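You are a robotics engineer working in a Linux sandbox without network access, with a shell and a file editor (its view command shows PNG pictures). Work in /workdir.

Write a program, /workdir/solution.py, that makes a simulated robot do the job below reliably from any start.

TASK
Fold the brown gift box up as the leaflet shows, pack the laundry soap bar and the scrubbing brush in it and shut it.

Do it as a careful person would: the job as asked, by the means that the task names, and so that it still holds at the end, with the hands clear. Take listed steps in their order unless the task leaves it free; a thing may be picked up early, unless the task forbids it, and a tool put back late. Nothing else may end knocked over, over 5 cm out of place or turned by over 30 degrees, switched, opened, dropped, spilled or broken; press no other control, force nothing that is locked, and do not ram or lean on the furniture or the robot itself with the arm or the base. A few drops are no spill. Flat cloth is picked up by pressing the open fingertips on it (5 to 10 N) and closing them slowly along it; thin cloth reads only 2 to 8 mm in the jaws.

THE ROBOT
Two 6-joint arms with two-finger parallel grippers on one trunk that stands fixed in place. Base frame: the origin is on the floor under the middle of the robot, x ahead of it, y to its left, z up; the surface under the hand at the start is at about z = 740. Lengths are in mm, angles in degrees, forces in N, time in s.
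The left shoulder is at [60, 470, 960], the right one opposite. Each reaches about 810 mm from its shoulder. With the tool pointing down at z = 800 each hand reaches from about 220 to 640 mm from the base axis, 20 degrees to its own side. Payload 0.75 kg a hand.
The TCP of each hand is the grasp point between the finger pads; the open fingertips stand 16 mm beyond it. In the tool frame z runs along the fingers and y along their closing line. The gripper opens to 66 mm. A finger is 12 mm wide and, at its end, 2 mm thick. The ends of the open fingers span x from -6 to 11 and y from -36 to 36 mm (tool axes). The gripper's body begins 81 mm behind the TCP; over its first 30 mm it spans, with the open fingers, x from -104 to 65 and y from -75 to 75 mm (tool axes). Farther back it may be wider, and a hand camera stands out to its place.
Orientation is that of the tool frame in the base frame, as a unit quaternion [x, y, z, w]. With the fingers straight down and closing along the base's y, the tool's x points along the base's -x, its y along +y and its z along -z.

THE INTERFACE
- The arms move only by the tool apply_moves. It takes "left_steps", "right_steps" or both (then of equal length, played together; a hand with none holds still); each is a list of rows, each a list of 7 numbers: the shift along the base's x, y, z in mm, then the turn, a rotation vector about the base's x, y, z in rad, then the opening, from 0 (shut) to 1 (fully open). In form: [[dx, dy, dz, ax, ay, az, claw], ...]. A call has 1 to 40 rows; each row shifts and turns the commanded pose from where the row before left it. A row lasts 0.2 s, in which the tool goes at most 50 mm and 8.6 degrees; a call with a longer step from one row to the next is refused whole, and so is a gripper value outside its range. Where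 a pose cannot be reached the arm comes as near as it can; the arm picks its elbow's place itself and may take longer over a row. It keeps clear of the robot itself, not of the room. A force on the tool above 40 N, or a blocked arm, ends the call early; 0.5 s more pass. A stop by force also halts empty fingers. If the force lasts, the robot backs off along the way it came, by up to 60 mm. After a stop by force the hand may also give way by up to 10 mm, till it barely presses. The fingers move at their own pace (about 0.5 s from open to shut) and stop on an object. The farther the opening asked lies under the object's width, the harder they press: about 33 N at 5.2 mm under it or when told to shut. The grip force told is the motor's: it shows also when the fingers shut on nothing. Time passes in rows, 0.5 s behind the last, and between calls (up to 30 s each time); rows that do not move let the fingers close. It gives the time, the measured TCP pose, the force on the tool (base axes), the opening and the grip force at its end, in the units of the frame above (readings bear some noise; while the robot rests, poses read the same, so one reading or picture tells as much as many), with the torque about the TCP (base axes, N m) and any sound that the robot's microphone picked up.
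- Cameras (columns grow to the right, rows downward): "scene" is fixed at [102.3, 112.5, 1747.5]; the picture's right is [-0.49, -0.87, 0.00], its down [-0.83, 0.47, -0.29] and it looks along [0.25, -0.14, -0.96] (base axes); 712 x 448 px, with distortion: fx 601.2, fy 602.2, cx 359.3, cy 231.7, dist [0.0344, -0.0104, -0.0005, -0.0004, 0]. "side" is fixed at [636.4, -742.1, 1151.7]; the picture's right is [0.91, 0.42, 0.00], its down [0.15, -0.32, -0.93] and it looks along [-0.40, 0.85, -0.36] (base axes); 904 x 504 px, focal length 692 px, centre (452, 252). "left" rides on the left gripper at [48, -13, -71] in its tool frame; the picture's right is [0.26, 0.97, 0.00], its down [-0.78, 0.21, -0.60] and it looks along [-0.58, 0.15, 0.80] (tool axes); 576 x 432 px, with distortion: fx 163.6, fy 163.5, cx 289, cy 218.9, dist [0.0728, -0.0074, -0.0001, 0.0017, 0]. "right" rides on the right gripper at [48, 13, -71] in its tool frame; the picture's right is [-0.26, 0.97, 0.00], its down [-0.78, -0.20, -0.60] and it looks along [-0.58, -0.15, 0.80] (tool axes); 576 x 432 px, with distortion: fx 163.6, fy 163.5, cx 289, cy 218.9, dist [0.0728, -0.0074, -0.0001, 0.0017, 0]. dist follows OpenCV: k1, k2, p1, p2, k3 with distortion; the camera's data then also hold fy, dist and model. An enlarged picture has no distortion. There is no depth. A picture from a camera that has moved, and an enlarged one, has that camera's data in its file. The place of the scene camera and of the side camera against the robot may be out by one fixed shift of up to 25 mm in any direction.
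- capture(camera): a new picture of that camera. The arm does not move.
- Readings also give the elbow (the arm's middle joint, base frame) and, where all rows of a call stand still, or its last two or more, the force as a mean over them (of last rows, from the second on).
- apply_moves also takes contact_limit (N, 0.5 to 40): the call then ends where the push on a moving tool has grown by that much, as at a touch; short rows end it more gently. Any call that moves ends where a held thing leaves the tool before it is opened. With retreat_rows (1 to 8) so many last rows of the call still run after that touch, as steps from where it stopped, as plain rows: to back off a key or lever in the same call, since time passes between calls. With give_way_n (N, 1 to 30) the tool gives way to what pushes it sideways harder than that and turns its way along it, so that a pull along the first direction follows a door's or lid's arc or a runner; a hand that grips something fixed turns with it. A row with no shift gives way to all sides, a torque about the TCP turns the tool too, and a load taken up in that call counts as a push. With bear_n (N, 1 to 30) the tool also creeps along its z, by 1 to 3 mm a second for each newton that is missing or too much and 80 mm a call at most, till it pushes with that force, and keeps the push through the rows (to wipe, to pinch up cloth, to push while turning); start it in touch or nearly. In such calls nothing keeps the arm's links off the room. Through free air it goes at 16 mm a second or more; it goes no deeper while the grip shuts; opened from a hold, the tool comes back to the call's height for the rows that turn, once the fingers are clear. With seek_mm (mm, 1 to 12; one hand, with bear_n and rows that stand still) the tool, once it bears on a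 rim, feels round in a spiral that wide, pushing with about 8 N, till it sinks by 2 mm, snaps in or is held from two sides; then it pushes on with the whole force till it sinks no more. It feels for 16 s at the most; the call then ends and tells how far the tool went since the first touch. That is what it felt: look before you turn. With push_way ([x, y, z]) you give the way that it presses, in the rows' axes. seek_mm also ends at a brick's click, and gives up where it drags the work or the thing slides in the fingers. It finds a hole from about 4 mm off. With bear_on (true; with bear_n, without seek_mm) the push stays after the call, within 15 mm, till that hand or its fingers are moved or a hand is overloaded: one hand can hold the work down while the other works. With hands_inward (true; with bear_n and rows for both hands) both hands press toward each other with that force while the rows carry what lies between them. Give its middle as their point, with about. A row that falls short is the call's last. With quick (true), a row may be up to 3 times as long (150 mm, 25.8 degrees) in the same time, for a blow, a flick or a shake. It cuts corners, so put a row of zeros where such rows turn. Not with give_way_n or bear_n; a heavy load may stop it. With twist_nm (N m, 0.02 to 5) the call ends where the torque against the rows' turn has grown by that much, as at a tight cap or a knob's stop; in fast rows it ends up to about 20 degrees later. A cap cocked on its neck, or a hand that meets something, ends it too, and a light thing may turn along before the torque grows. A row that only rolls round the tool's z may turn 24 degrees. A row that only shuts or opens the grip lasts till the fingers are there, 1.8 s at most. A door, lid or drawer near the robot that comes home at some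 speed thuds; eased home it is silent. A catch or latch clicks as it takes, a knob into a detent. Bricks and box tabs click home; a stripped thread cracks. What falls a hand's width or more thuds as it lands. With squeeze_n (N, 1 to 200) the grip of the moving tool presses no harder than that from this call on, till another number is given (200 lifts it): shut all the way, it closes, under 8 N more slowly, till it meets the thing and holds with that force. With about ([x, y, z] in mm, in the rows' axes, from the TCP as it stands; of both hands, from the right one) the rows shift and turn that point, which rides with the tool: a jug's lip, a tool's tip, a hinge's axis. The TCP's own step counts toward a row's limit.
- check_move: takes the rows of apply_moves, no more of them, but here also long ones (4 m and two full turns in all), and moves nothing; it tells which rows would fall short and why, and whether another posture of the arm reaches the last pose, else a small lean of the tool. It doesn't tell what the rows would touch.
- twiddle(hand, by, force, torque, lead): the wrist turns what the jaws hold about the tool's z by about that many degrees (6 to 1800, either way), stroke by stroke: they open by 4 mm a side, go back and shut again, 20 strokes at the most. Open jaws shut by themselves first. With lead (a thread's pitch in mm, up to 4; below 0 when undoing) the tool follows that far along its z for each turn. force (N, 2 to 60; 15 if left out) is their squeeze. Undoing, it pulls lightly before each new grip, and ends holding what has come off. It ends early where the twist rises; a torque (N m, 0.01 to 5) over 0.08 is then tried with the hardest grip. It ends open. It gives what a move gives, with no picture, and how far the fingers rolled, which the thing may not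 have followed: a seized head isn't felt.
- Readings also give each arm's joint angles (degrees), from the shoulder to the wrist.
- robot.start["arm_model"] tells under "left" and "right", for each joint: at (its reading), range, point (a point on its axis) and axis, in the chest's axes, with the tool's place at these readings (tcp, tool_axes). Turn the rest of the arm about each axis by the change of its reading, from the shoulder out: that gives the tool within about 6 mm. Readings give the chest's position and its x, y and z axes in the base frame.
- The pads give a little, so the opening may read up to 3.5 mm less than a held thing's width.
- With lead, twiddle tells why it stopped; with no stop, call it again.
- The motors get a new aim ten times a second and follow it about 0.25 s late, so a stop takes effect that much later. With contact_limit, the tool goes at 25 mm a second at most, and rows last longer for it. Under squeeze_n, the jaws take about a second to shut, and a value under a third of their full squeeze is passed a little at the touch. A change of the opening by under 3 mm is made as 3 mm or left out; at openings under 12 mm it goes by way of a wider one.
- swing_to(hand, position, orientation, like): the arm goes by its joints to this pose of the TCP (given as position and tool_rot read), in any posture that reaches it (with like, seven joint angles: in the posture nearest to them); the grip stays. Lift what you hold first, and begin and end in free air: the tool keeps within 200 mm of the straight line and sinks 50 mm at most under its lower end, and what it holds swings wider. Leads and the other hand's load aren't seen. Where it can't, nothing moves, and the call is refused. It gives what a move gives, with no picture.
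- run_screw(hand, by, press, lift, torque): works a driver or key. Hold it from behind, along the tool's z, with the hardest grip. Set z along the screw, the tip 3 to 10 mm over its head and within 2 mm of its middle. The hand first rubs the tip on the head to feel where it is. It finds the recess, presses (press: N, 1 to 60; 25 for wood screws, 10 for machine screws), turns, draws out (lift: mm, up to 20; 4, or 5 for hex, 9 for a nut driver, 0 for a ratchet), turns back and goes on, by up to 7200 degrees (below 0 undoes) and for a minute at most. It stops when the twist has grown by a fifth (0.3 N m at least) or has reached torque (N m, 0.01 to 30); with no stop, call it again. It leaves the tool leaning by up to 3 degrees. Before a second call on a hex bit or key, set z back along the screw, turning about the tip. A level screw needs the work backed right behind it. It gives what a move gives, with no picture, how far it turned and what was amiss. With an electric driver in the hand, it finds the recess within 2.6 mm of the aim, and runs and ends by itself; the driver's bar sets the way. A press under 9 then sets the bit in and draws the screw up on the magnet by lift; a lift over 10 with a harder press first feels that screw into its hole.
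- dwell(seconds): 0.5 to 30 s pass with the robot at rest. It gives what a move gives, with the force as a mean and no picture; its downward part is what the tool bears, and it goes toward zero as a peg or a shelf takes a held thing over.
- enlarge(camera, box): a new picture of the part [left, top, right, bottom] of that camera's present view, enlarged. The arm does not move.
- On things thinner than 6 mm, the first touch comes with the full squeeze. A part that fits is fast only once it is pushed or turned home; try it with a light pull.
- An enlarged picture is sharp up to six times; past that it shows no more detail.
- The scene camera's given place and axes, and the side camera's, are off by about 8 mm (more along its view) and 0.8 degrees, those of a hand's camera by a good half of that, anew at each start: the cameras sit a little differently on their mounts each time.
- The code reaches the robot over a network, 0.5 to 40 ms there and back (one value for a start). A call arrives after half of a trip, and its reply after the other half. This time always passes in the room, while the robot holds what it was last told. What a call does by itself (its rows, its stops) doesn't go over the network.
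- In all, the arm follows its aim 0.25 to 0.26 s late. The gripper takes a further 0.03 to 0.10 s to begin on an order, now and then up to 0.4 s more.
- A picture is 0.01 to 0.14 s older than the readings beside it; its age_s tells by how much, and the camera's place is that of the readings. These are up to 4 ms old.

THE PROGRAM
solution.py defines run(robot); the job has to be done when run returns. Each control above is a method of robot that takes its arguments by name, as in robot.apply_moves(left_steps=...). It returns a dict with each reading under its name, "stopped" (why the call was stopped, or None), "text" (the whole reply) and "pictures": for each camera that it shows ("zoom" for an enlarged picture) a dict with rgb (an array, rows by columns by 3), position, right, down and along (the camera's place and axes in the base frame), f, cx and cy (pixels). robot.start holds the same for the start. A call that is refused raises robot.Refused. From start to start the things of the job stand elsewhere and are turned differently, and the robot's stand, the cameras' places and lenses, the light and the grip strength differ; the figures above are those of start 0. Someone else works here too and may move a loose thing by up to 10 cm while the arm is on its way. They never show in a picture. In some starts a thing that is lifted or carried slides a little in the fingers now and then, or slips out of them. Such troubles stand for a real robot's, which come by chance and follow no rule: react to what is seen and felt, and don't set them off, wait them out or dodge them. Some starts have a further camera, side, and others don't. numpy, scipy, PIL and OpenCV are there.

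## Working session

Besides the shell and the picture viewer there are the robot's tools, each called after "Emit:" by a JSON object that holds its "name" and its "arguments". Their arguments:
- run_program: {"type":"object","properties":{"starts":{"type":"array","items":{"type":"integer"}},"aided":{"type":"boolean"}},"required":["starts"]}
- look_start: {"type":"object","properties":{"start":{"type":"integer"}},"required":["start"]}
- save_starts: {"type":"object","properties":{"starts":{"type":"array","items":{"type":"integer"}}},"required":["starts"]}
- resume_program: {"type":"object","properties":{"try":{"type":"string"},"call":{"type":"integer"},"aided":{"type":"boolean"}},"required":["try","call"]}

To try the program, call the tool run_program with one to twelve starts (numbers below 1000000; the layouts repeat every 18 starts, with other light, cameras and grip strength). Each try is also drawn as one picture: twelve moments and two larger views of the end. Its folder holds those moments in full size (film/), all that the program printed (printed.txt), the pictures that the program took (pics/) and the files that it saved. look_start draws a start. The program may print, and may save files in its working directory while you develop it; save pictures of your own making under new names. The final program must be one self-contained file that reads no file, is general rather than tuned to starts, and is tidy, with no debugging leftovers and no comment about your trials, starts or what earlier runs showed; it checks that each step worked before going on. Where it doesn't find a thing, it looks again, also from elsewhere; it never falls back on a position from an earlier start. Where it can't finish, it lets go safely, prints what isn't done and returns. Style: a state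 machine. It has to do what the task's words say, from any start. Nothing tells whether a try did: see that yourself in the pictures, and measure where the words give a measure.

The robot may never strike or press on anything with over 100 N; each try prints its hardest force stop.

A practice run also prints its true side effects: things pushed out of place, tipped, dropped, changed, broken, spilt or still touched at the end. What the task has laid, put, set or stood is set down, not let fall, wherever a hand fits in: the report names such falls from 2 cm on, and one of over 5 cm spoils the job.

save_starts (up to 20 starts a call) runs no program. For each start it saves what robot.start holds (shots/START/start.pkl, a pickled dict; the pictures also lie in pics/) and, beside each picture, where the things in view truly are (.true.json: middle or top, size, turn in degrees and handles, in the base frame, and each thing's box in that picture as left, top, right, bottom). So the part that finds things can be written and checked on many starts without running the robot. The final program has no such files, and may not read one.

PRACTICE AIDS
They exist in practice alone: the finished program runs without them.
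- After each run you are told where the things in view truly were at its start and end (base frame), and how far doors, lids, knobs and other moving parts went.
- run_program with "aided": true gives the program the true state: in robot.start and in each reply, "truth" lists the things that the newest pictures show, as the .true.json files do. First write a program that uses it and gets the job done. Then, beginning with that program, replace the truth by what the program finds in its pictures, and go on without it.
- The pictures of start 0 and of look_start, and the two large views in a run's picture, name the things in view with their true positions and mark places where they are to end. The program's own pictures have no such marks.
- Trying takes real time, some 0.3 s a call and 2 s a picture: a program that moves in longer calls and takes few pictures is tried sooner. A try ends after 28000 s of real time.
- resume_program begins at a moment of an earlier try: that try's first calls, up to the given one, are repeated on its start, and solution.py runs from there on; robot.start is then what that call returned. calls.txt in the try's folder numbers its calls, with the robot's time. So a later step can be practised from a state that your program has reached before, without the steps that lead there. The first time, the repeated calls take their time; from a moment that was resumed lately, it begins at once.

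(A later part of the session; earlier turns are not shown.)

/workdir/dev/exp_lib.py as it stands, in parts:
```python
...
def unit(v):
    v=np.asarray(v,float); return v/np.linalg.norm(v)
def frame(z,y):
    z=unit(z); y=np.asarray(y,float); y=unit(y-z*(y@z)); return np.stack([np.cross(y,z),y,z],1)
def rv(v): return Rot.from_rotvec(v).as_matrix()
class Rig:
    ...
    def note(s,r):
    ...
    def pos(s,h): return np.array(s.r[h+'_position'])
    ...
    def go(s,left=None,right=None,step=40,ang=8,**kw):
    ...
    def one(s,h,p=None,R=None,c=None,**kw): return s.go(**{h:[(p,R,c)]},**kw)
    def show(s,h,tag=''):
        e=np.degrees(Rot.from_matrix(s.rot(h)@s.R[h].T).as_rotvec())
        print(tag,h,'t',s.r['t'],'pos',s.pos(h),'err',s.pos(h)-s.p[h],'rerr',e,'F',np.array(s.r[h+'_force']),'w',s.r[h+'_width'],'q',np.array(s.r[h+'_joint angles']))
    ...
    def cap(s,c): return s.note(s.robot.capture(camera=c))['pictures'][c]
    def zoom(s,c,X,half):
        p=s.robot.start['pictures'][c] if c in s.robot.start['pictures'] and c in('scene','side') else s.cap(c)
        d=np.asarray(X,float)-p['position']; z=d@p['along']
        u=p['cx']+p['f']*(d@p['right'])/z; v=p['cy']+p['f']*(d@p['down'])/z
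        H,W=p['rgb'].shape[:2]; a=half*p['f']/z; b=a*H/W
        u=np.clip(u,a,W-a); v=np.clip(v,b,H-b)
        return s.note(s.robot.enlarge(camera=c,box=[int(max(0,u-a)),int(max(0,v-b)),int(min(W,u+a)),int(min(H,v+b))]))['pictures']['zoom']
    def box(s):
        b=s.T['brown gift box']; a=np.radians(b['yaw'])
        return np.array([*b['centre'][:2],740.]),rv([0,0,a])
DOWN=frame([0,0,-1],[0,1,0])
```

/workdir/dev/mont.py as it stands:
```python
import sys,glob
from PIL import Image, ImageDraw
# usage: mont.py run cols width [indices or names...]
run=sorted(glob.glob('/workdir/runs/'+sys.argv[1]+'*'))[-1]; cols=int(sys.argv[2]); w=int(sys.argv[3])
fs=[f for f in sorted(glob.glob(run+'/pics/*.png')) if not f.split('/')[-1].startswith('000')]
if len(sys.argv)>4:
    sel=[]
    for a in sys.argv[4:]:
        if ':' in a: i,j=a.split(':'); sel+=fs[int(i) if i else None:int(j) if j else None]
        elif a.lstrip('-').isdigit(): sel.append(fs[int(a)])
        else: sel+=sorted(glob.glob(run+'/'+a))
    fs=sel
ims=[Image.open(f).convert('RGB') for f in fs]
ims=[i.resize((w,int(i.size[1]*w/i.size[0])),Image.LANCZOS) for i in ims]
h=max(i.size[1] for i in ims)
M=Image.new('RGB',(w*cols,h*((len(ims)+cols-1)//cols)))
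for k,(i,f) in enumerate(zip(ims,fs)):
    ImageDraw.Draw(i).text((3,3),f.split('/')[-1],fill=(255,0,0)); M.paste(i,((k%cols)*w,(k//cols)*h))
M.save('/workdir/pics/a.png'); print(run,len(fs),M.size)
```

Emit:
{"name": "run_program", "arguments": {"starts": [12], "aided": true}}

```text
start 12: the program ran to its end; ended at 13 s after 8 calls; force stops 0; side effects: gift box left side is still touched; picture: runs/011_start12/film.png
truly, at the start (base frame, mm): brown gift box middle [440.0, 101.0, 741.0], turned -1.0 degrees; laundry soap bar middle [421.0, -251.0, 754.0], turned -123.0 degrees; brown gift box inside top [440.0, 103.0, 743.0], turned -1.0 degrees; scrubbing brush middle [598.0, -252.0, 755.0], turned 65.0 degrees; brown gift box inner wall middle [437.0, -67.0, 741.0], turned to -0.0 degrees (shut 90.0, open 0.0); brown gift box left side middle [320.0, 104.0, 741.0], turned to 0.0 degrees (shut 90.0, open 0.0); brown gift box left back ear middle [323.0, 206.0, 741.0], turned to 0.0 degrees (shut 90.0, open 0.0); brown gift box wall top middle [437.0, -36.0, 741.0], turned to -0.0 degrees (shut 90.0, open 0.0); brown gift box left front ear middle [318.0, 1.0, 741.0], turned to -0.0 degrees (shut 90.0, open 0.0); brown gift box back wall middle [443.0, 207.0, 741.0], turned to -0.0 degrees (shut 90.0, open 0.0); brown gift box front wall middle [438.0, -4.0, 741.0], turned to -0.0 degrees (shut 90.0, open 0.0); brown gift box left lid wing middle [336.0, 312.0, 741.0], turned to 0.0 degrees (shut 90.0, open 0.0); brown gift box right front ear middle [558.0, -4.0, 741.0], turned to -0.0 degrees (shut 90.0, open 0.0); brown gift box lid middle [445.0, 306.0, 741.0], turned to 0.0 degrees (shut 90.0, open 0.0); brown gift box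 right side middle [560.0, 99.0, 741.0], turned to -0.0 degrees (shut 90.0, open 0.0); brown gift box right back ear middle [562.0, 201.0, 741.0], turned to 0.0 degrees (shut 90.0, open 0.0)
truly, at the end (base frame, mm): brown gift box middle [441.0, 100.0, 741.0], turned 0.0 degrees; laundry soap bar middle [421.0, -251.0, 754.0], turned -123.0 degrees; brown gift box inside top [441.0, 102.0, 743.0], turned 0.0 degrees; scrubbing brush middle [598.0, -252.0, 755.0], turned 65.0 degrees; brown gift box left side middle [320.0, 101.0, 741.0], turned to 0.0 degrees (shut 90.0, open 0.0); brown gift box left front ear middle [320.0, -2.0, 742.0], turned to 0.0 degrees (shut 90.0, open 0.0); brown gift box left back ear middle [321.0, 204.0, 742.0], turned to 0.2 degrees (shut 90.0, open 0.0); brown gift box front wall middle [440.0, -5.0, 742.0], turned to 0.0 degrees (shut 90.0, open 0.0); brown gift box back wall middle [441.0, 206.0, 741.0], turned to 0.0 degrees (shut 90.0, open 0.0); brown gift box wall top middle [440.0, -37.0, 742.0], turned to -0.0 degrees (shut 90.0, open 0.0); brown gift box inner wall middle [439.0, -68.0, 742.0], turned to -0.0 degrees (shut 90.0, open 0.0); brown gift box left lid wing middle [333.0, 310.0, 742.0], turned to 0.0 degrees (shut 90.0, open 0.0); brown gift box right side middle [561.0, 99.0, 742.0], turned to 0.0 degrees (shut 90.0, open 0.0); brown gift box lid middle [442.0, 306.0, 741.0], turned to -0.0 degrees (shut 90.0, open 0.0); brown gift box right front ear middle [560.0, -3.0, 742.0], turned to 0.0 degrees (shut 90.0, open 0.0); brown gift box right back ear middle [561.0, 202.0, 742.0], turned to 0.0 degrees (shut 90.0, open 0.0)
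truly, parts that move: brown gift box inner wall turns from 90 (shut) to 0 (open) degrees: -0 at the start, -0 to -0 on the way, -0 at the end; brown gift box left side turns from 90 (shut) to 0 (open) degrees: 0 at the start, 0 to 0 on the way, 0 at the end; brown gift box left back ear turns from 90 (shut) to 0 (open) degrees: 0 at the start, 0 to 0.2 on the way, 0.2 at the end; brown gift box wall top turns from 90 (shut) to 0 (open) degrees: -0 at the start, -0 to -0 on the way, -0 at the end; brown gift box left front ear turns from 90 (shut) to 0 (open) degrees: -0 at the start, -0 to -0 on the way, 0 at the end; brown gift box back wall turns from 90 (shut) to 0 (open) degrees: -0 at the start, -0 to -0 on the way, 0 at the end; brown gift box front wall turns from 90 (shut) to 0 (open) degrees: -0 at the start, -0 to -0 on the way, 0 at the end; brown gift box left lid wing turns from 90 (shut) to 0 (open) degrees: 0 at the start, 0 to 0 on the way, 0 at the end
 left t 9.8 pos [316.4 100.8 758. ] err [-5.7 -2.3 15.8] rerr [ 0.9 -0.5 -1. ] F [-10.   11.4  28.4] w 51.5 q [ 56.9  36.8   0.   96.9  -5.2  45.  148.4]
[0.33, 0.5, -0.15] 11.5
lift 0.0 [441.0, 100.0, 741.0] 0 [-2.6 -0.   4.7]
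 left t 13.3 pos [345.6 102.6 766.2] err [-2.6 -0.   4.7] rerr [ 0.1 -0.7 -1. ] F [-8.8  6.5  6.7] w 32.2 q [ 40.2  69.6   0.   43.4  30.6 108.6 127. ]
```

```bash
cd /workdir; ls runs/011*; python3 dev/mont.py 011 3 500 1:
```

```text
calls.txt
film
film.png
log.pkl
pics
printed.txt
solution.pyTraceback (most recent call last):
  File "/workdir/dev/mont.py", line 15, in <module>
    h=max(i.size[1] for i in ims)
ValueError: max() iterable argument is empty
```

View /workdir/pics/a.png

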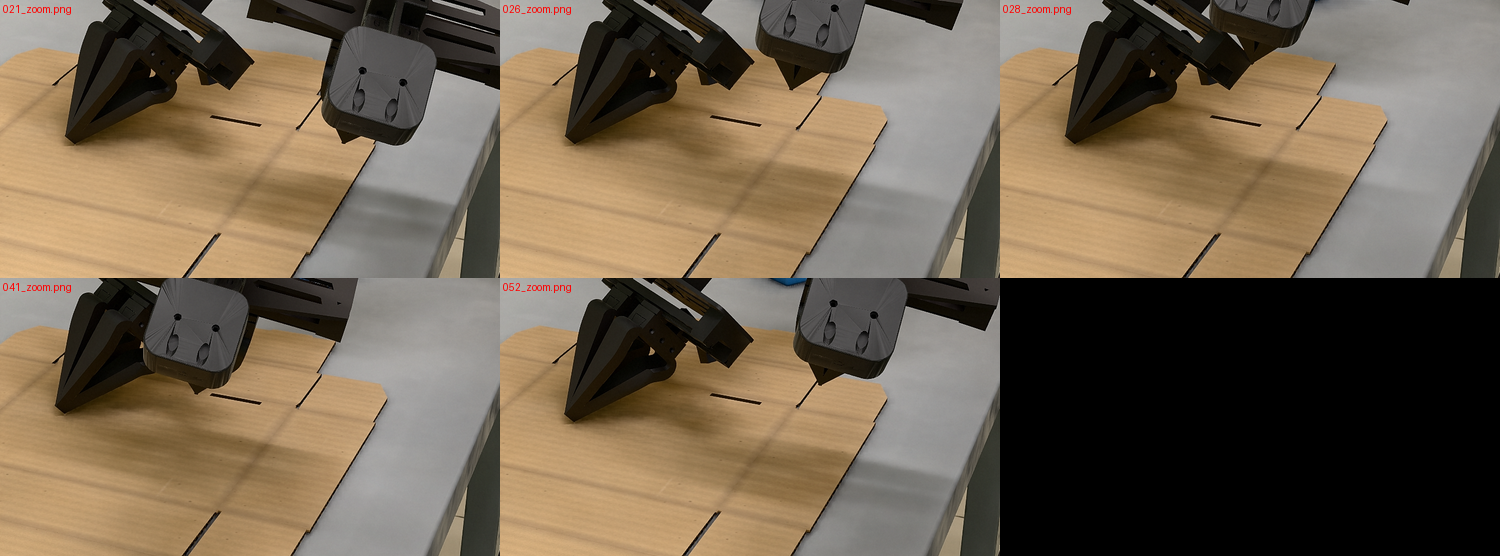

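```bash
cd /workdir; cat > dev/kin.py <<'EOF'
import numpy as np
from scipy.spatial.transform import Rotation as Rot
SH={'left':np.array([60,470,960.]),'right':np.array([60,-470,960.])}
L1,L2,L3,OFF=305.94,300.0,199.8,np.arctan2(60,300)
def Ry(a): c,s=np.cos(a),np.sin(a); return np.array([[c,0,s],[0,1,0],[-s,0,c]])
def Rz(a): c,s=np.cos(a),np.sin(a); return np.array([[c,-s,0],[s,c,0],[0,0,1]])
SG={'left':-1,'right':1}
def fk(h,q):
    """q: 6 joint angles (rad): waist, shoulder, elbow, roll, pitch, roll"""
    s=SG[h]; A=Rz(s*q[0]); S=SH[h]
    E=S+A@Ry(q[1]+OFF)@[0,0,L1]; F=A@Ry(q[1]+q[2]); Wc=E+F@[0,0,L2]
    G=F@Rz(s*q[3]); H=G@Ry(q[4]); R=H@Rz(s*q[5]); p=Wc+R[:,2]*L3
    ax=[s*np.array([0,0,1.]),A[:,1],A[:,1],s*F[:,2],G[:,1],s*H[:,2]]; pt=[S,S,E,Wc,Wc,Wc]
    J=np.array([np.r_[np.cross(a,p-o),a] for a,o in zip(ax,pt)]).T
    return p,R,J,E,Wc
def ik(h,p,R,near=None):
    s=SG[h]; w=p-R[:,2]*L3-SH[h]; D=np.linalg.norm(w)
    if D>L1+L2: return None
    az=np.arctan2(w[1],w[0]); el=np.arctan2(np.hypot(w[0],w[1]),w[2])
    a=np.arccos((L1*L1+D*D-L2*L2)/(2*L1*D)); b=np.arccos((L2*L2+D*D-L1*L1)/(2*L2*D))
    q1=el-a-OFF; q2=el+b-q1
    M=(Rz(az)@Ry(el+b)).T@R
    out=[]
    for sg in(1,-1):
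        q4=sg*np.arccos(np.clip(M[2,2],-1,1)); q3=np.arctan2(sg*M[1,2],sg*M[0,2]); q5=np.arctan2(sg*M[2,1],-sg*M[2,0])
        out.append(np.array([s*az,q1,q2,s*q3,q4,s*q5]))
    return out[0] if near is None else min(out,key=lambda q:np.abs(q-near).sum())
EOF
python3 -c "
import sys,pickle; sys.path.insert(0,'dev')
from kin import *
np.set_printoptions(precision=2,suppress=True,linewidth=200)
for cmd,r in pickle.load(open('runs/011_start12/log.pkl','rb')):
  for h in ('left','right')[:1]:
    q=np.radians(np.delete(r[h+'_joint angles'],2)); p,R,J,_,_=fk(h,q)
    Rm=Rot.from_quat(r[h+'_tool_rot']).as_matrix()
    qm=ik(h,np.array(r[h+'_position']),Rm,q); qc=ik(h,*cmd[h],q)
    J=J.copy(); J[:3]/=1000
    tau=-J.T@np.r_[r[h+'_force'],r[h+'_moment']]
    print(p-r[h+'_position'],np.degrees(Rot.from_matrix(R@Rm.T).magnitude()).round(2),'dq',np.degrees(qc-qm),'tau',tau,'k',(tau/(qc-qm+1e-9)).round(0))
"
```

```text
[ 0.1   0.15 -0.36] 0.17 dq [0. 0. 0. 0. 0. 0.] tau [-0.34 -0.3  -0.06 -0.16  0.13  0.  ] k [-3.41e+08 -3.02e+08 -6.49e+07 -1.62e+08  1.28e+08  1.64e+05]
[ 0.14 -0.06  0.22] 0.06 dq [-1.   -0.46  0.65  1.19 -1.15 -1.14] tau [-0.19 -0.12  1.74 -0.13  1.08  0.  ] k [ 11.  15. 152.  -6. -53.  -0.]
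[-0.08 -0.27 -0.33] 0.16 dq [-0.5   0.45 -0.51  0.96 -1.27 -1.25] tau [ 0.28 -0.11 -1.71 -0.01 -1.15  0.  ] k [-33. -14. 193.  -0.  52.  -0.]
[ 0.27 -0.89 -0.04] 0.15 dq [-0.5   0.58  0.28  1.22 -1.4  -1.21] tau [-0.32  1.3   1.21 -0.13  0.27 -0.03] k [ 37. 128. 251.  -6. -11.   1.]
[ 0.55 -0.77  0.27] 0.14 dq [-0.54  0.91  0.26  1.23 -1.71 -1.27] tau [ 0.02  4.05  1.01 -0.1  -0.82  0.06] k [ -2. 256. 225.  -5.  28.  -3.]
[ 0.45 -0.05 -0.72] 0.09 dq [-1.1   1.08 -0.18  1.22 -1.56 -0.71] tau [-1.26  4.38 -0.62 -0.5  -1.8   0.14] k [ 66. 232. 193. -24.  66. -12.]
[-0.16 -0.42 -0.32] 0.11 dq [-1.19  2.04 -0.04  1.18 -2.55 -0.88] tau [-0.93  9.18 -0.35 -0.24 -3.37  0.18] k [ 44. 258. 488. -12.  76. -12.]
[ 0.4  -0.49 -0.22] 0.12 dq [-0.48  1.38 -1.51  0.86  0.4   0.52] tau [-1.35  1.14 -1.41 -0.28 -2.28  0.06] k [ 160.   48.   53.  -19. -323.    7.]
```

```bash
cd /workdir
cat > dev/e3.py <<'EOF'
def run(robot):
    g=Rig(robot); h='left'
    g.go(left=[([330,300,900],frame([0,0,-1],[-1,0,0]),1)],right=[([350,-370,1030],DOWN,0)])
    g.cap('scene')
    def W(*p):
        O,B=g.box(); return O+B@np.array(p,float)
    A=lambda t='':(print(t,g.T['left side']['now'],g.T['brown gift box']['centre'],g.T['brown gift box']['tilt'],g.pos('left')-g.p['left'],g.r['left_force']))
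    O,B=g.box()
    d=unit([420,560,0]); z=unit(d+[0,0,-1]); Ra=frame(z,np.cross([0,0,1],d))
    g.one('right',W(65,0,60)-16*z,Ra); g.one('right',W(65,0,15)-16*z,step=15); g.one('right',W(65,0,-16)-16*z,step=5); g.show('right')
    O,B=g.box()
    R=frame(B@unit([0.17,-0.1,-1]),B@[-1,0,0])
    def tip(x,z,c=0.5): return (O+B@[x,0,z]-R@[0,33*c,16],R,c)
    def arc(a,r): return tip(-91.5-r*np.cos(np.radians(a)),1.4+r*np.sin(np.radians(a)))
    g.go(left=[tip(-156,50)]);g.go(left=[tip(-156,5)],step=10); A('down')
    zc=5; last=g.pos(h)[2]
    while zc>-20:
        zc-=2; g.go(left=[tip(-156,zc)]); zz=g.pos(h)[2]
        if last-zz<0.8: break
        last=zz
    A(('touch',zc)); zc+=2
    for x in (-150,-144,-138): g.go(left=[tip(x,zc)],step=3); A(('push',x))
    g.zoom('side',W(-70,0,40),160)
    for a in (5,15,30,50,70):
        g.go(left=[arc(a,45)],step=4); A(a)
    g.zoom('side',W(-70,0,40),160)
    if g.T['left side']['now']<30: return
    for a in (100,120,140,160,175,190):
        g.go(left=[arc(b,45) for b in range(80,a+1,5)],step=10); x=g.T['left side']['now']
        if a in(100,175): g.zoom('side',W(-70,0,40),160)
        g.go(left=[arc(b,45) for b in range(a,39,-20)],step=20); print(a,x,'->',g.T['left side']['now'])
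    g.note(robot.dwell(seconds=10)); A('later')
    g.go(left=[arc(b,45) for b in range(40,191,10)],step=10); g.note(robot.dwell(seconds=15)); A('held')
    g.go(left=[arc(b,45) for b in range(190,29,-10)],step=10); A('  back')
    g.zoom('side',W(-70,0,40),160)
EOF
cat dev/exp_lib.py dev/e3.py > solution.py
```

```text
(no output)
```

Emit:
{"name": "run_program", "arguments": {"starts": [12], "aided": true}}

```text
start 12: the program ran to its end; ended at 25 s after 22 calls; force stops 0; side effects: gift box is still touched; picture: runs/012_start12/film.png
truly, at the start (base frame, mm): brown gift box middle [440.0, 101.0, 741.0], turned -1.0 degrees; laundry soap bar middle [421.0, -251.0, 754.0], turned -123.0 degrees; brown gift box inside top [440.0, 103.0, 743.0], turned -1.0 degrees; scrubbing brush middle [598.0, -252.0, 755.0], turned 65.0 degrees; brown gift box inner wall middle [437.0, -67.0, 741.0], turned to -0.0 degrees (shut 90.0, open 0.0); brown gift box left side middle [320.0, 104.0, 741.0], turned to 0.0 degrees (shut 90.0, open 0.0); brown gift box left back ear middle [323.0, 206.0, 741.0], turned to 0.0 degrees (shut 90.0, open 0.0); brown gift box wall top middle [437.0, -36.0, 741.0], turned to -0.0 degrees (shut 90.0, open 0.0); brown gift box left front ear middle [318.0, 1.0, 741.0], turned to -0.0 degrees (shut 90.0, open 0.0); brown gift box back wall middle [443.0, 207.0, 741.0], turned to -0.0 degrees (shut 90.0, open 0.0); brown gift box front wall middle [438.0, -4.0, 741.0], turned to -0.0 degrees (shut 90.0, open 0.0); brown gift box left lid wing middle [336.0, 312.0, 741.0], turned to 0.0 degrees (shut 90.0, open 0.0); brown gift box right front ear middle [558.0, -4.0, 741.0], turned to -0.0 degrees (shut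 90.0, open 0.0); brown gift box lid middle [445.0, 306.0, 741.0], turned to 0.0 degrees (shut 90.0, open 0.0); brown gift box right side middle [560.0, 99.0, 741.0], turned to -0.0 degrees (shut 90.0, open 0.0); brown gift box right back ear middle [562.0, 201.0, 741.0], turned to 0.0 degrees (shut 90.0, open 0.0)
truly, at the end (base frame, mm): brown gift box middle [444.0, 106.0, 741.0], turned -1.0 degrees; laundry soap bar middle [421.0, -251.0, 754.0], turned -123.0 degrees; brown gift box inside top [444.0, 107.0, 743.0], turned -1.0 degrees; scrubbing brush middle [598.0, -252.0, 755.0], turned 65.0 degrees; brown gift box left side middle [324.0, 108.0, 741.0], turned to -0.0 degrees (shut 90.0, open 0.0); brown gift box right side middle [564.0, 104.0, 742.0], turned to 0.0 degrees (shut 90.0, open 0.0); brown gift box left back ear middle [326.0, 210.0, 742.0], turned to 0.0 degrees (shut 90.0, open 0.0); brown gift box back wall middle [446.0, 211.0, 741.0], turned to 0.0 degrees (shut 90.0, open 0.0); brown gift box front wall middle [443.0, 0.0, 742.0], turned to 0.0 degrees (shut 90.0, open 0.0); brown gift box left front ear middle [323.0, 5.0, 742.0], turned to 0.0 degrees (shut 90.0, open 0.0); brown gift box right back ear middle [566.0, 206.0, 742.0], turned to 0.0 degrees (shut 90.0, open 0.0); brown gift box right front ear middle [563.0, 1.0, 742.0], turned to 0.0 degrees (shut 90.0, open 0.0); brown gift box wall top middle [442.0, -31.0, 742.0], turned to -0.0 degrees (shut 90.0, open 0.0); brown gift box inner wall middle [442.0, -63.0, 742.0], turned to -0.0 degrees (shut 90.0, open 0.0); brown gift box left lid wing middle [339.0, 316.0, 742.0], turned to 0.0 degrees (shut 90.0, open 0.0); brown gift box lid middle [447.0, 311.0, 742.0], turned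 to -0.0 degrees (shut 90.0, open 0.0)
truly, parts that move: brown gift box inner wall turns from 90 (shut) to 0 (open) degrees: -0 at the start, -0 to -0 on the way, -0 at the end; brown gift box left side turns from 90 (shut) to 0 (open) degrees: 0 at the start, 0 to 0 on the way, -0 at the end; brown gift box left back ear turns from 90 (shut) to 0 (open) degrees: 0 at the start, 0 to 0 on the way, 0 at the end; brown gift box wall top turns from 90 (shut) to 0 (open) degrees: -0 at the start, -0 to -0 on the way, -0 at the end; brown gift box left front ear turns from 90 (shut) to 0 (open) degrees: -0 at the start, -0 to -0 on the way, 0 at the end; brown gift box back wall turns from 90 (shut) to 0 (open) degrees: -0 at the start, -0 to -0 on the way, 0 at the end; brown gift box front wall turns from 90 (shut) to 0 (open) degrees: -0 at the start, -0 to -0 on the way, 0 at the end; brown gift box left lid wing turns from 90 (shut) to 0 (open) degrees: 0 at the start, 0 to 0 on the way, 0 at the end
 right t 9.3 pos [504.3  98.3 763.1] err [ 6.1  6.5 27.8] rerr [ 2.5 -1.8  0.5] F [-2.7 -2.1 16.3] w 0.0 q [51.5 67.4  0.  47.   5.4 17.7 -6.6]
down 0.0 [444.0, 106.0, 741.0] 0 [-1.3  1.6  4.8] [0.4, -0.6, 2.5]
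('touch', -5) 0.0 [444.0, 106.0, 741.0] 0 [-1.4  1.6  5.6] [-1.6, 1.0, 5.8]
('push', -150) 0.0 [444.0, 106.0, 741.0] 0 [-7.4  1.5  3.5] [-4.0, 4.9, 4.0]
('push', -144) 0.0 [444.0, 106.0, 741.0] 0 [-10.5   1.    3.4] [-6.3, 5.7, 6.0]
('push', -138) 0.0 [444.0, 106.0, 741.0] 0 [-15.    0.4   3.1] [-11.1, 10.6, 13.0]
5 0.0 [444.0, 106.0, 741.0] 0 [-10.4   3.8  -4.4] [-4.7, 2.8, -0.8]
15 -0.0 [444.0, 106.0, 741.0] 0 [-10.8   6.3 -10.4] [-0.6, 0.2, -4.3]
30 -0.0 [444.0, 106.0, 741.0] 0 [ -6.8   7.8 -10.1] [0.3, 0.7, -4.9]
50 -0.0 [444.0, 106.0, 741.0] 0 [ -5.9   7.6 -10.2] [-0.5, 0.7, -3.5]
70 -0.0 [444.0, 106.0, 741.0] 0 [-5.7  6.8 -8.9] [-1.2, 0.9, -3.6]
```

```bash
cd /workdir; python3 dev/mont.py 012 2 700 
```

```text
/workdir/runs/012_start12 3 (1400, 880)
```

View /workdir/pics/a.png

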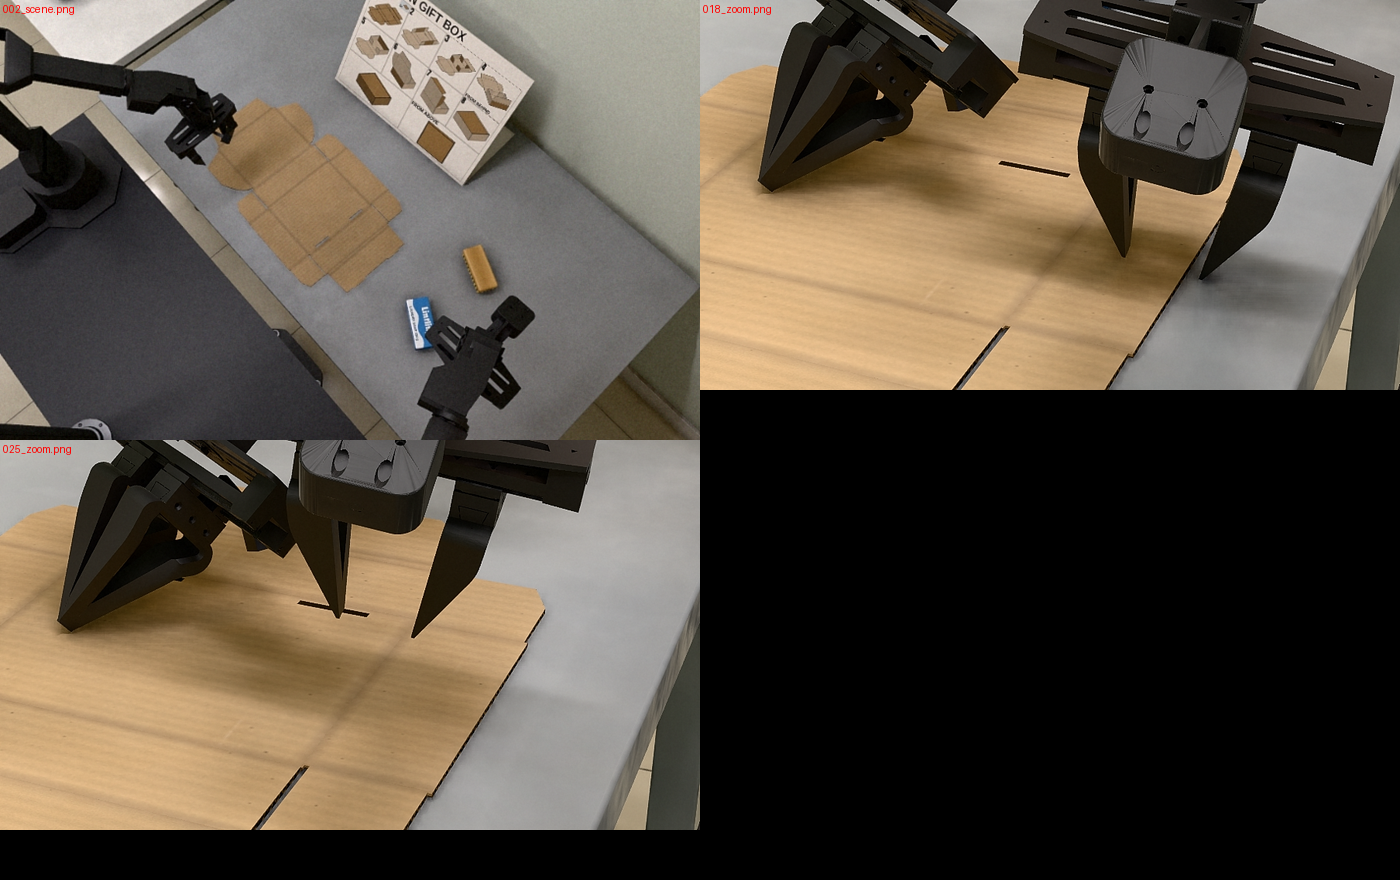

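```bash
cd /workdir; cat > dev/e4.py <<'EOF'
def run(robot):
    g=Rig(robot); rng=np.random.default_rng(1)
    g.cap('scene'); O,B=g.box()
    home={'left':np.array([330,400,950.]),'right':np.array([330,-400,950.])}
    for h in home:
        g.p[h],g.R[h]=home[h],DOWN
        g.note(robot.swing_to(hand=h,position=list(home[h]),orientation=[0,1,0,0]))
    g.zoom('scene',O+B@[0,60,0],330)
    for h in('left','right'):
        k=0
        while k<14:
            P=O+B@[rng.uniform(-90,120),rng.uniform(-120,120),rng.uniform(50,130)]
            d=unit((P-SH[h])*[1,1,0]); t=np.cross([0,0,1],d)
            z=unit(d*rng.uniform(0,1)+t*rng.uniform(-.5,.5)+[0,0,-1]); R=frame(z,t)@rv([0,0,rng.uniform(-1.5,1.5)])
            q=ik(h,P,R)
            if q is None or q[2]<.35 or q[4]<.3: continue
            k+=1
            g.one(h,P,R,1); g.cap(h)
            for i in range(3):
                dq=rng.normal(size=6)*np.radians([1.5,.8,1,3,3,4]); q=q+dq
                p,R,*_=fk(h,q); g.one(h,p,R)
            if k%3==0: g.cap(h)
        g.one(h,home[h],DOWN)
EOF
cat dev/kin.py dev/exp_lib.py dev/e4.py > solution.py
```

```text
(no output)
```

Emit:
{"name": "run_program", "arguments": {"starts": [8,16], "aided": true}}

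```text
start 8: the program ran to its end; ended at 148 s after 154 calls; force stops 0; side effects: none; picture: runs/013_start8/film.png
truly, at the start (base frame, mm): brown gift box middle [372.0, -11.0, 741.0], turned -12.0 degrees; laundry soap bar middle [309.0, -364.0, 754.0], turned -177.0 degrees; brown gift box inside top [372.0, -9.0, 743.0], turned -12.0 degrees; scrubbing brush middle [487.0, -254.0, 755.0], turned -123.0 degrees; brown gift box left side middle [254.0, 15.0, 741.0], turned to 0.0 degrees (shut 90.0, open 0.0); brown gift box left front ear middle [233.0, -86.0, 741.0], turned to -0.0 degrees (shut 90.0, open 0.0); brown gift box left back ear middle [276.0, 115.0, 741.0], turned to 0.0 degrees (shut 90.0, open 0.0); brown gift box front wall middle [350.0, -114.0, 741.0], turned to -0.0 degrees (shut 90.0, open 0.0); brown gift box back wall middle [394.0, 92.0, 741.0], turned to -0.0 degrees (shut 90.0, open 0.0); brown gift box wall top middle [343.0, -145.0, 741.0], turned to -0.0 degrees (shut 90.0, open 0.0); brown gift box inner wall middle [337.0, -175.0, 741.0], turned to -0.0 degrees (shut 90.0, open 0.0); brown gift box right side middle [489.0, -36.0, 741.0], turned to -0.0 degrees (shut 90.0, open 0.0); brown gift box left lid wing middle [309.0, 216.0, 741.0], turned to 0.0 degrees (shut 90.0, open 0.0); brown gift box right front ear middle [468.0, -136.0, 741.0], turned to -0.0 degrees (shut 90.0, open 0.0); brown gift box lid middle [415.0, 190.0, 741.0], turned to 0.0 degrees (shut 90.0, open 0.0); brown gift box right back ear middle [511.0, 65.0, 741.0], turned to 0.0 degrees (shut 90.0, open 0.0)
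truly, at the end (base frame, mm): brown gift box middle [372.0, -8.0, 742.0], turned -12.0 degrees; laundry soap bar middle [309.0, -364.0, 754.0], turned -177.0 degrees; brown gift box inside top [373.0, -6.0, 743.0], turned -12.0 degrees; scrubbing brush middle [487.0, -254.0, 755.0], turned -123.0 degrees; brown gift box lid flap middle [437.0, 286.0, 741.0], turned to 0.0 degrees (shut 90.0, open 0.0); brown gift box left lid wing middle [311.0, 219.0, 742.0], turned to 0.0 degrees (shut 90.0, open 0.0); brown gift box inner wall middle [336.0, -173.0, 742.0], turned to 0.0 degrees (shut 90.0, open 0.0); brown gift box lid middle [417.0, 192.0, 742.0], turned to -0.0 degrees (shut 90.0, open 0.0); brown gift box wall top middle [343.0, -142.0, 742.0], turned to 0.0 degrees (shut 90.0, open 0.0); brown gift box front wall middle [350.0, -111.0, 742.0], turned to 0.0 degrees (shut 90.0, open 0.0); brown gift box left back ear middle [277.0, 118.0, 742.0], turned to 0.0 degrees (shut 90.0, open 0.0); brown gift box right front ear middle [467.0, -134.0, 742.0], turned to 0.0 degrees (shut 90.0, open 0.0); brown gift box right lid wing middle [524.0, 172.0, 742.0], turned to 0.0 degrees (shut 90.0, open 0.0); brown gift box back wall middle [395.0, 95.0, 742.0], turned to 0.0 degrees (shut 90.0, open 0.0); brown gift box left front ear middle [233.0, -82.0, 742.0], turned to 0.0 degrees (shut 90.0, open 0.0); brown gift box right back ear middle [512.0, 66.0, 742.0], turned to 0.0 degrees (shut 90.0, open 0.0)
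truly, parts that move: brown gift box left side turns from 90 (shut) to 0 (open) degrees: 0 at the start, 0 to 0 on the way, 0 at the end; brown gift box left front ear turns from 90 (shut) to 0 (open) degrees: -0 at the start, -0 to -0 on the way, 0 at the end; brown gift box left back ear turns from 90 (shut) to 0 (open) degrees: 0 at the start, 0 to 0 on the way, 0 at the end; brown gift box front wall turns from 90 (shut) to 0 (open) degrees: -0 at the start, -0 to -0 on the way, 0 at the end; brown gift box back wall turns from 90 (shut) to 0 (open) degrees: -0 at the start, -0 to -0 on the way, 0 at the end; brown gift box wall top turns from 90 (shut) to 0 (open) degrees: -0 at the start, -0 to -0 on the way, 0 at the end; brown gift box inner wall turns from 90 (shut) to 0 (open) degrees: -0 at the start, -0 to -0 on the way, 0 at the end; brown gift box right side turns from 90 (shut) to 0 (open) degrees: -0 at the start, -0 to -0 on the way, 0 at the end

start 16: the program ran to its end; ended at 136 s after 154 calls; force stops 0; side effects: none; picture: runs/013_start16/film.png
truly, at the start (base frame, mm): brown gift box middle [358.0, 32.0, 741.0], turned 1.0 degrees; laundry soap bar middle [393.0, -266.0, 754.0], turned 144.0 degrees; brown gift box inside top [358.0, 34.0, 743.0], turned 1.0 degrees; scrubbing brush middle [552.0, -363.0, 755.0], turned 79.0 degrees; brown gift box front wall middle [360.0, -73.0, 741.0], turned to -0.0 degrees (shut 90.0, open 0.0); brown gift box left side middle [237.0, 29.0, 741.0], turned to -0.0 degrees (shut 90.0, open 0.0); brown gift box wall top middle [361.0, -105.0, 741.0], turned to -0.0 degrees (shut 90.0, open 0.0); brown gift box back wall middle [355.0, 137.0, 741.0], turned to -0.0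 degrees (shut 90.0, open 0.0); brown gift box right side middle [478.0, 35.0, 741.0], turned to -0.0 degrees (shut 90.0, open 0.0); brown gift box left front ear middle [240.0, -74.0, 741.0], turned to -0.0 degrees (shut 90.0, open 0.0); brown gift box right front ear middle [480.0, -68.0, 741.0], turned to -0.0 degrees (shut 90.0, open 0.0); brown gift box inner wall middle [362.0, -137.0, 741.0], turned to -0.0 degrees (shut 90.0, open 0.0); brown gift box left back ear middle [235.0, 131.0, 741.0], turned to 0.0 degrees (shut 90.0, open 0.0); brown gift box right back ear middle [475.0, 138.0, 741.0], turned to 0.0 degrees (shut 90.0, open 0.0); brown gift box lid middle [352.0, 237.0, 741.0], turned to 0.0 degrees (shut 90.0, open 0.0); brown gift box left lid wing middle [244.0, 238.0, 741.0], turned to 0.0 degrees (shut 90.0, open 0.0)
truly, at the end (base frame, mm): brown gift box middle [285.0, -21.0, 742.0], turned -4.0 degrees; laundry soap bar middle [393.0, -266.0, 754.0], turned 144.0 degrees; brown gift box inside top [285.0, -19.0, 743.0], turned -4.0 degrees; scrubbing brush middle [552.0, -363.0, 755.0], turned 79.0 degrees; brown gift box lid flap middle [306.0, 279.0, 742.0], turned to 0.0 degrees (shut 90.0, open 0.0); brown gift box lid middle [299.0, 184.0, 741.0], turned to -0.0 degrees (shut 90.0, open 0.0); brown gift box inner wall middle [273.0, -189.0, 742.0], turned to 0.0 degrees (shut 90.0, open 0.0); brown gift box right lid wing middle [408.0, 180.0, 742.0], turned to 0.0 degrees (shut 90.0, open 0.0); brown gift box left lid wing middle [191.0, 195.0, 741.0], turned to 0.0 degrees (shut 90.0, open 0.0); brown gift box wall top middle [275.0, -158.0, 741.0], turned to 0.0 degrees (shut 90.0, open 0.0); brown gift box right front ear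 middle [398.0, -132.0, 742.0], turned to 0.0 degrees (shut 90.0, open 0.0); brown gift box front wall middle [278.0, -126.0, 741.0], turned to -0.0 degrees (shut 90.0, open 0.0); brown gift box back wall middle [292.0, 84.0, 742.0], turned to 0.0 degrees (shut 90.0, open 0.0); brown gift box left front ear middle [158.0, -115.0, 741.0], turned to -0.0 degrees (shut 90.0, open 0.0); brown gift box right back ear middle [412.0, 73.0, 742.0], turned to 0.0 degrees (shut 90.0, open 0.0); brown gift box left back ear middle [172.0, 90.0, 742.0], turned to 0.0 degrees (shut 90.0, open 0.0)
truly, parts that move: brown gift box front wall turns from 90 (shut) to 0 (open) degrees: -0 at the start, -0 to -0 on the way, -0 at the end; brown gift box left side turns from 90 (shut) to 0 (open) degrees: -0 at the start, -0 to -0 on the way, -0 at the end; brown gift box wall top turns from 90 (shut) to 0 (open) degrees: -0 at the start, -0 to -0 on the way, 0 at the end; brown gift box back wall turns from 90 (shut) to 0 (open) degrees: -0 at the start, -0 to -0 on the way, 0 at the end; brown gift box right side turns from 90 (shut) to 0 (open) degrees: -0 at the start, -0 to -0 on the way, 0 at the end; brown gift box left front ear turns from 90 (shut) to 0 (open) degrees: -0 at the start, -0 to -0 on the way, -0 at the end; brown gift box right front ear turns from 90 (shut) to 0 (open) degrees: -0 at the start, -0 to -0 on the way, 0 at the end; brown gift box inner wall turns from 90 (shut) to 0 (open) degrees: -0 at the start, -0 to -0 on the way, 0 at the end
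```

```bash
cd /workdir; cat > dev/id1.py <<'EOF'
import sys,pickle; sys.path.insert(0,'dev')
from kin import *
np.set_printoptions(precision=2,suppress=True,linewidth=200)
for run in ('013_start8','013_start16'):
  L=pickle.load(open(f'runs/{run}/log.pkl','rb'))
  print(run,set(l for c,r in L for l in r['text'].split('\n') if not l.startswith(('t:','left','right','chest'))))
  for h in ('left','right'):
    D=[];prev=None
    for cmd,r in L[4:]:
        q=np.radians(np.delete(r[h+'_joint angles'],2)); p,R,J,_,_=fk(h,q)
        qc=ik(h,*cmd[h],q)
        if qc is None: continue
        J=J.copy(); J[:3]/=1000
        tau=-J.T@np.r_[r[h+'_force'],r[h+'_moment']]
        if prev is not None and np.abs(qc-prev[0]).max()>1e-4: D.append((np.degrees(qc-q),np.degrees(q-prev[1]),tau,np.degrees(q),np.degrees(qc-prev[0])))
        prev=qc,q
    D=np.array(D)
    print(h,len(D))
    for j in range(6):
        e,m,t=D[:,0,j],D[:,1,j],D[:,2,j]; small=np.abs(D[:,4]).max(1)<12
        up=small&(m>.25); dn=small&(m<-.25)
        k=np.polyfit(np.radians(e),t,1)
        print('  j',j,'up',up.sum(),np.percentile(e[up],[10,50,90]),'dn',dn.sum(),np.percentile(e[dn],[10,50,90]),'k',k,'big',np.median((e*np.sign(m))[~small]).round(2))
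EOF
python3 dev/id1.py
```

```text
013_start8 set()
left 55
  j 0 up 16 [-0.31 -0.05  0.07] dn 20 [-0.27 -0.02  0.14] k [-13.74  -0.01] big 0.0
  j 1 up 5 [-0.53 -0.15  0.19] dn 4 [-2.18 -1.82 -1.46] k [34.93  0.13] big 0.38
  j 2 up 6 [-2.18 -1.05  0.1 ] dn 16 [-2.9  -1.46 -0.56] k [48.89  0.6 ] big 0.89
  j 3 up 18 [-0.01  0.35  0.6 ] dn 18 [-0.61 -0.14  0.23] k [1.91 0.  ] big 0.27
  j 4 up 16 [-0.55  0.26  0.99] dn 23 [-0.66 -0.18  0.29] k [-33.28  -0.2 ] big 0.34
  j 5 up 18 [-0.1   0.4   0.71] dn 19 [-0.75 -0.18  0.25] k [ 0.12 -0.  ] big 0.12
right 57
  j 0 up 16 [-0.14  0.08  0.3 ] dn 21 [-0.23 -0.07  0.31] k [44.26 -0.13] big 0.08
  j 1 up 7 [-0.92 -0.68 -0.53] dn 8 [-2.37 -2.07 -1.88] k [32.41  0.54] big 0.54
  j 2 up 20 [-0.08  0.09  0.69] dn 10 [-0.3  -0.2   0.22] k [77.81 -0.03] big 0.48
  j 3 up 16 [-0.85  0.11  0.63] dn 20 [-0.83 -0.39  0.09] k [3.86 0.01] big 0.33
  j 4 up 25 [-0.12  0.18  0.46] dn 14 [-0.84 -0.37  0.12] k [10.72  0.1 ] big 0.23
  j 5 up 26 [-0.19  0.24  1.2 ] dn 16 [-0.3  -0.08  0.44] k [-0.63  0.  ] big 0.12
013_start16 set()
left 55
  j 0 up 14 [-0.13  0.09  0.27] dn 20 [-0.14 -0.03  0.1 ] k [14.44  0.04] big 0.04
  j 1 up 9 [-0.89 -0.66 -0.28] dn 5 [-2.16 -2.06  0.05] k [60.92  1.13] big 0.89
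  j 2 up 7 [0.14 0.45 1.52] dn 16 [-0.88 -0.43 -0.  ] k [35.98 -0.43] big 0.48
  j 3 up 14 [-0.41  0.15  0.62] dn 24 [-0.59 -0.23  0.25] k [2.04 0.02] big 0.28
  j 4 up 16 [-0.17  0.2   0.71] dn 14 [-0.65 -0.33 -0.01] k [44.39 -0.41] big 0.19
  j 5 up 15 [-0.35  0.05  0.28] dn 22 [-0.49 -0.09  0.32] k [ 0.61 -0.01] big 0.28
right 57
  j 0 up 21 [-0.22 -0.06  0.16] dn 17 [-0.32 -0.12  0.05] k [31.26  0.08] big 0.03
  j 1 up 10 [-0.75 -0.39  0.07] dn 8 [-2.17 -1.32  0.01] k [43.49  0.53] big 0.81
  j 2 up 12 [-0.48  0.04  0.4 ] dn 20 [-1.88 -1.04 -0.79] k [83.35  0.95] big 0.27
  j 3 up 16 [-0.01  0.14  0.5 ] dn 24 [-0.62 -0.23  0.24] k [ 2.72 -0.05] big 0.24
  j 4 up 24 [-0.12  0.26  0.87] dn 12 [-0.76 -0.19  0.32] k [19.52 -0.19] big 0.14
  j 5 up 16 [-0.98  0.07  0.66] dn 21 [-0.73 -0.28  0.11] k [ 1.81 -0.01] big 0.32
```

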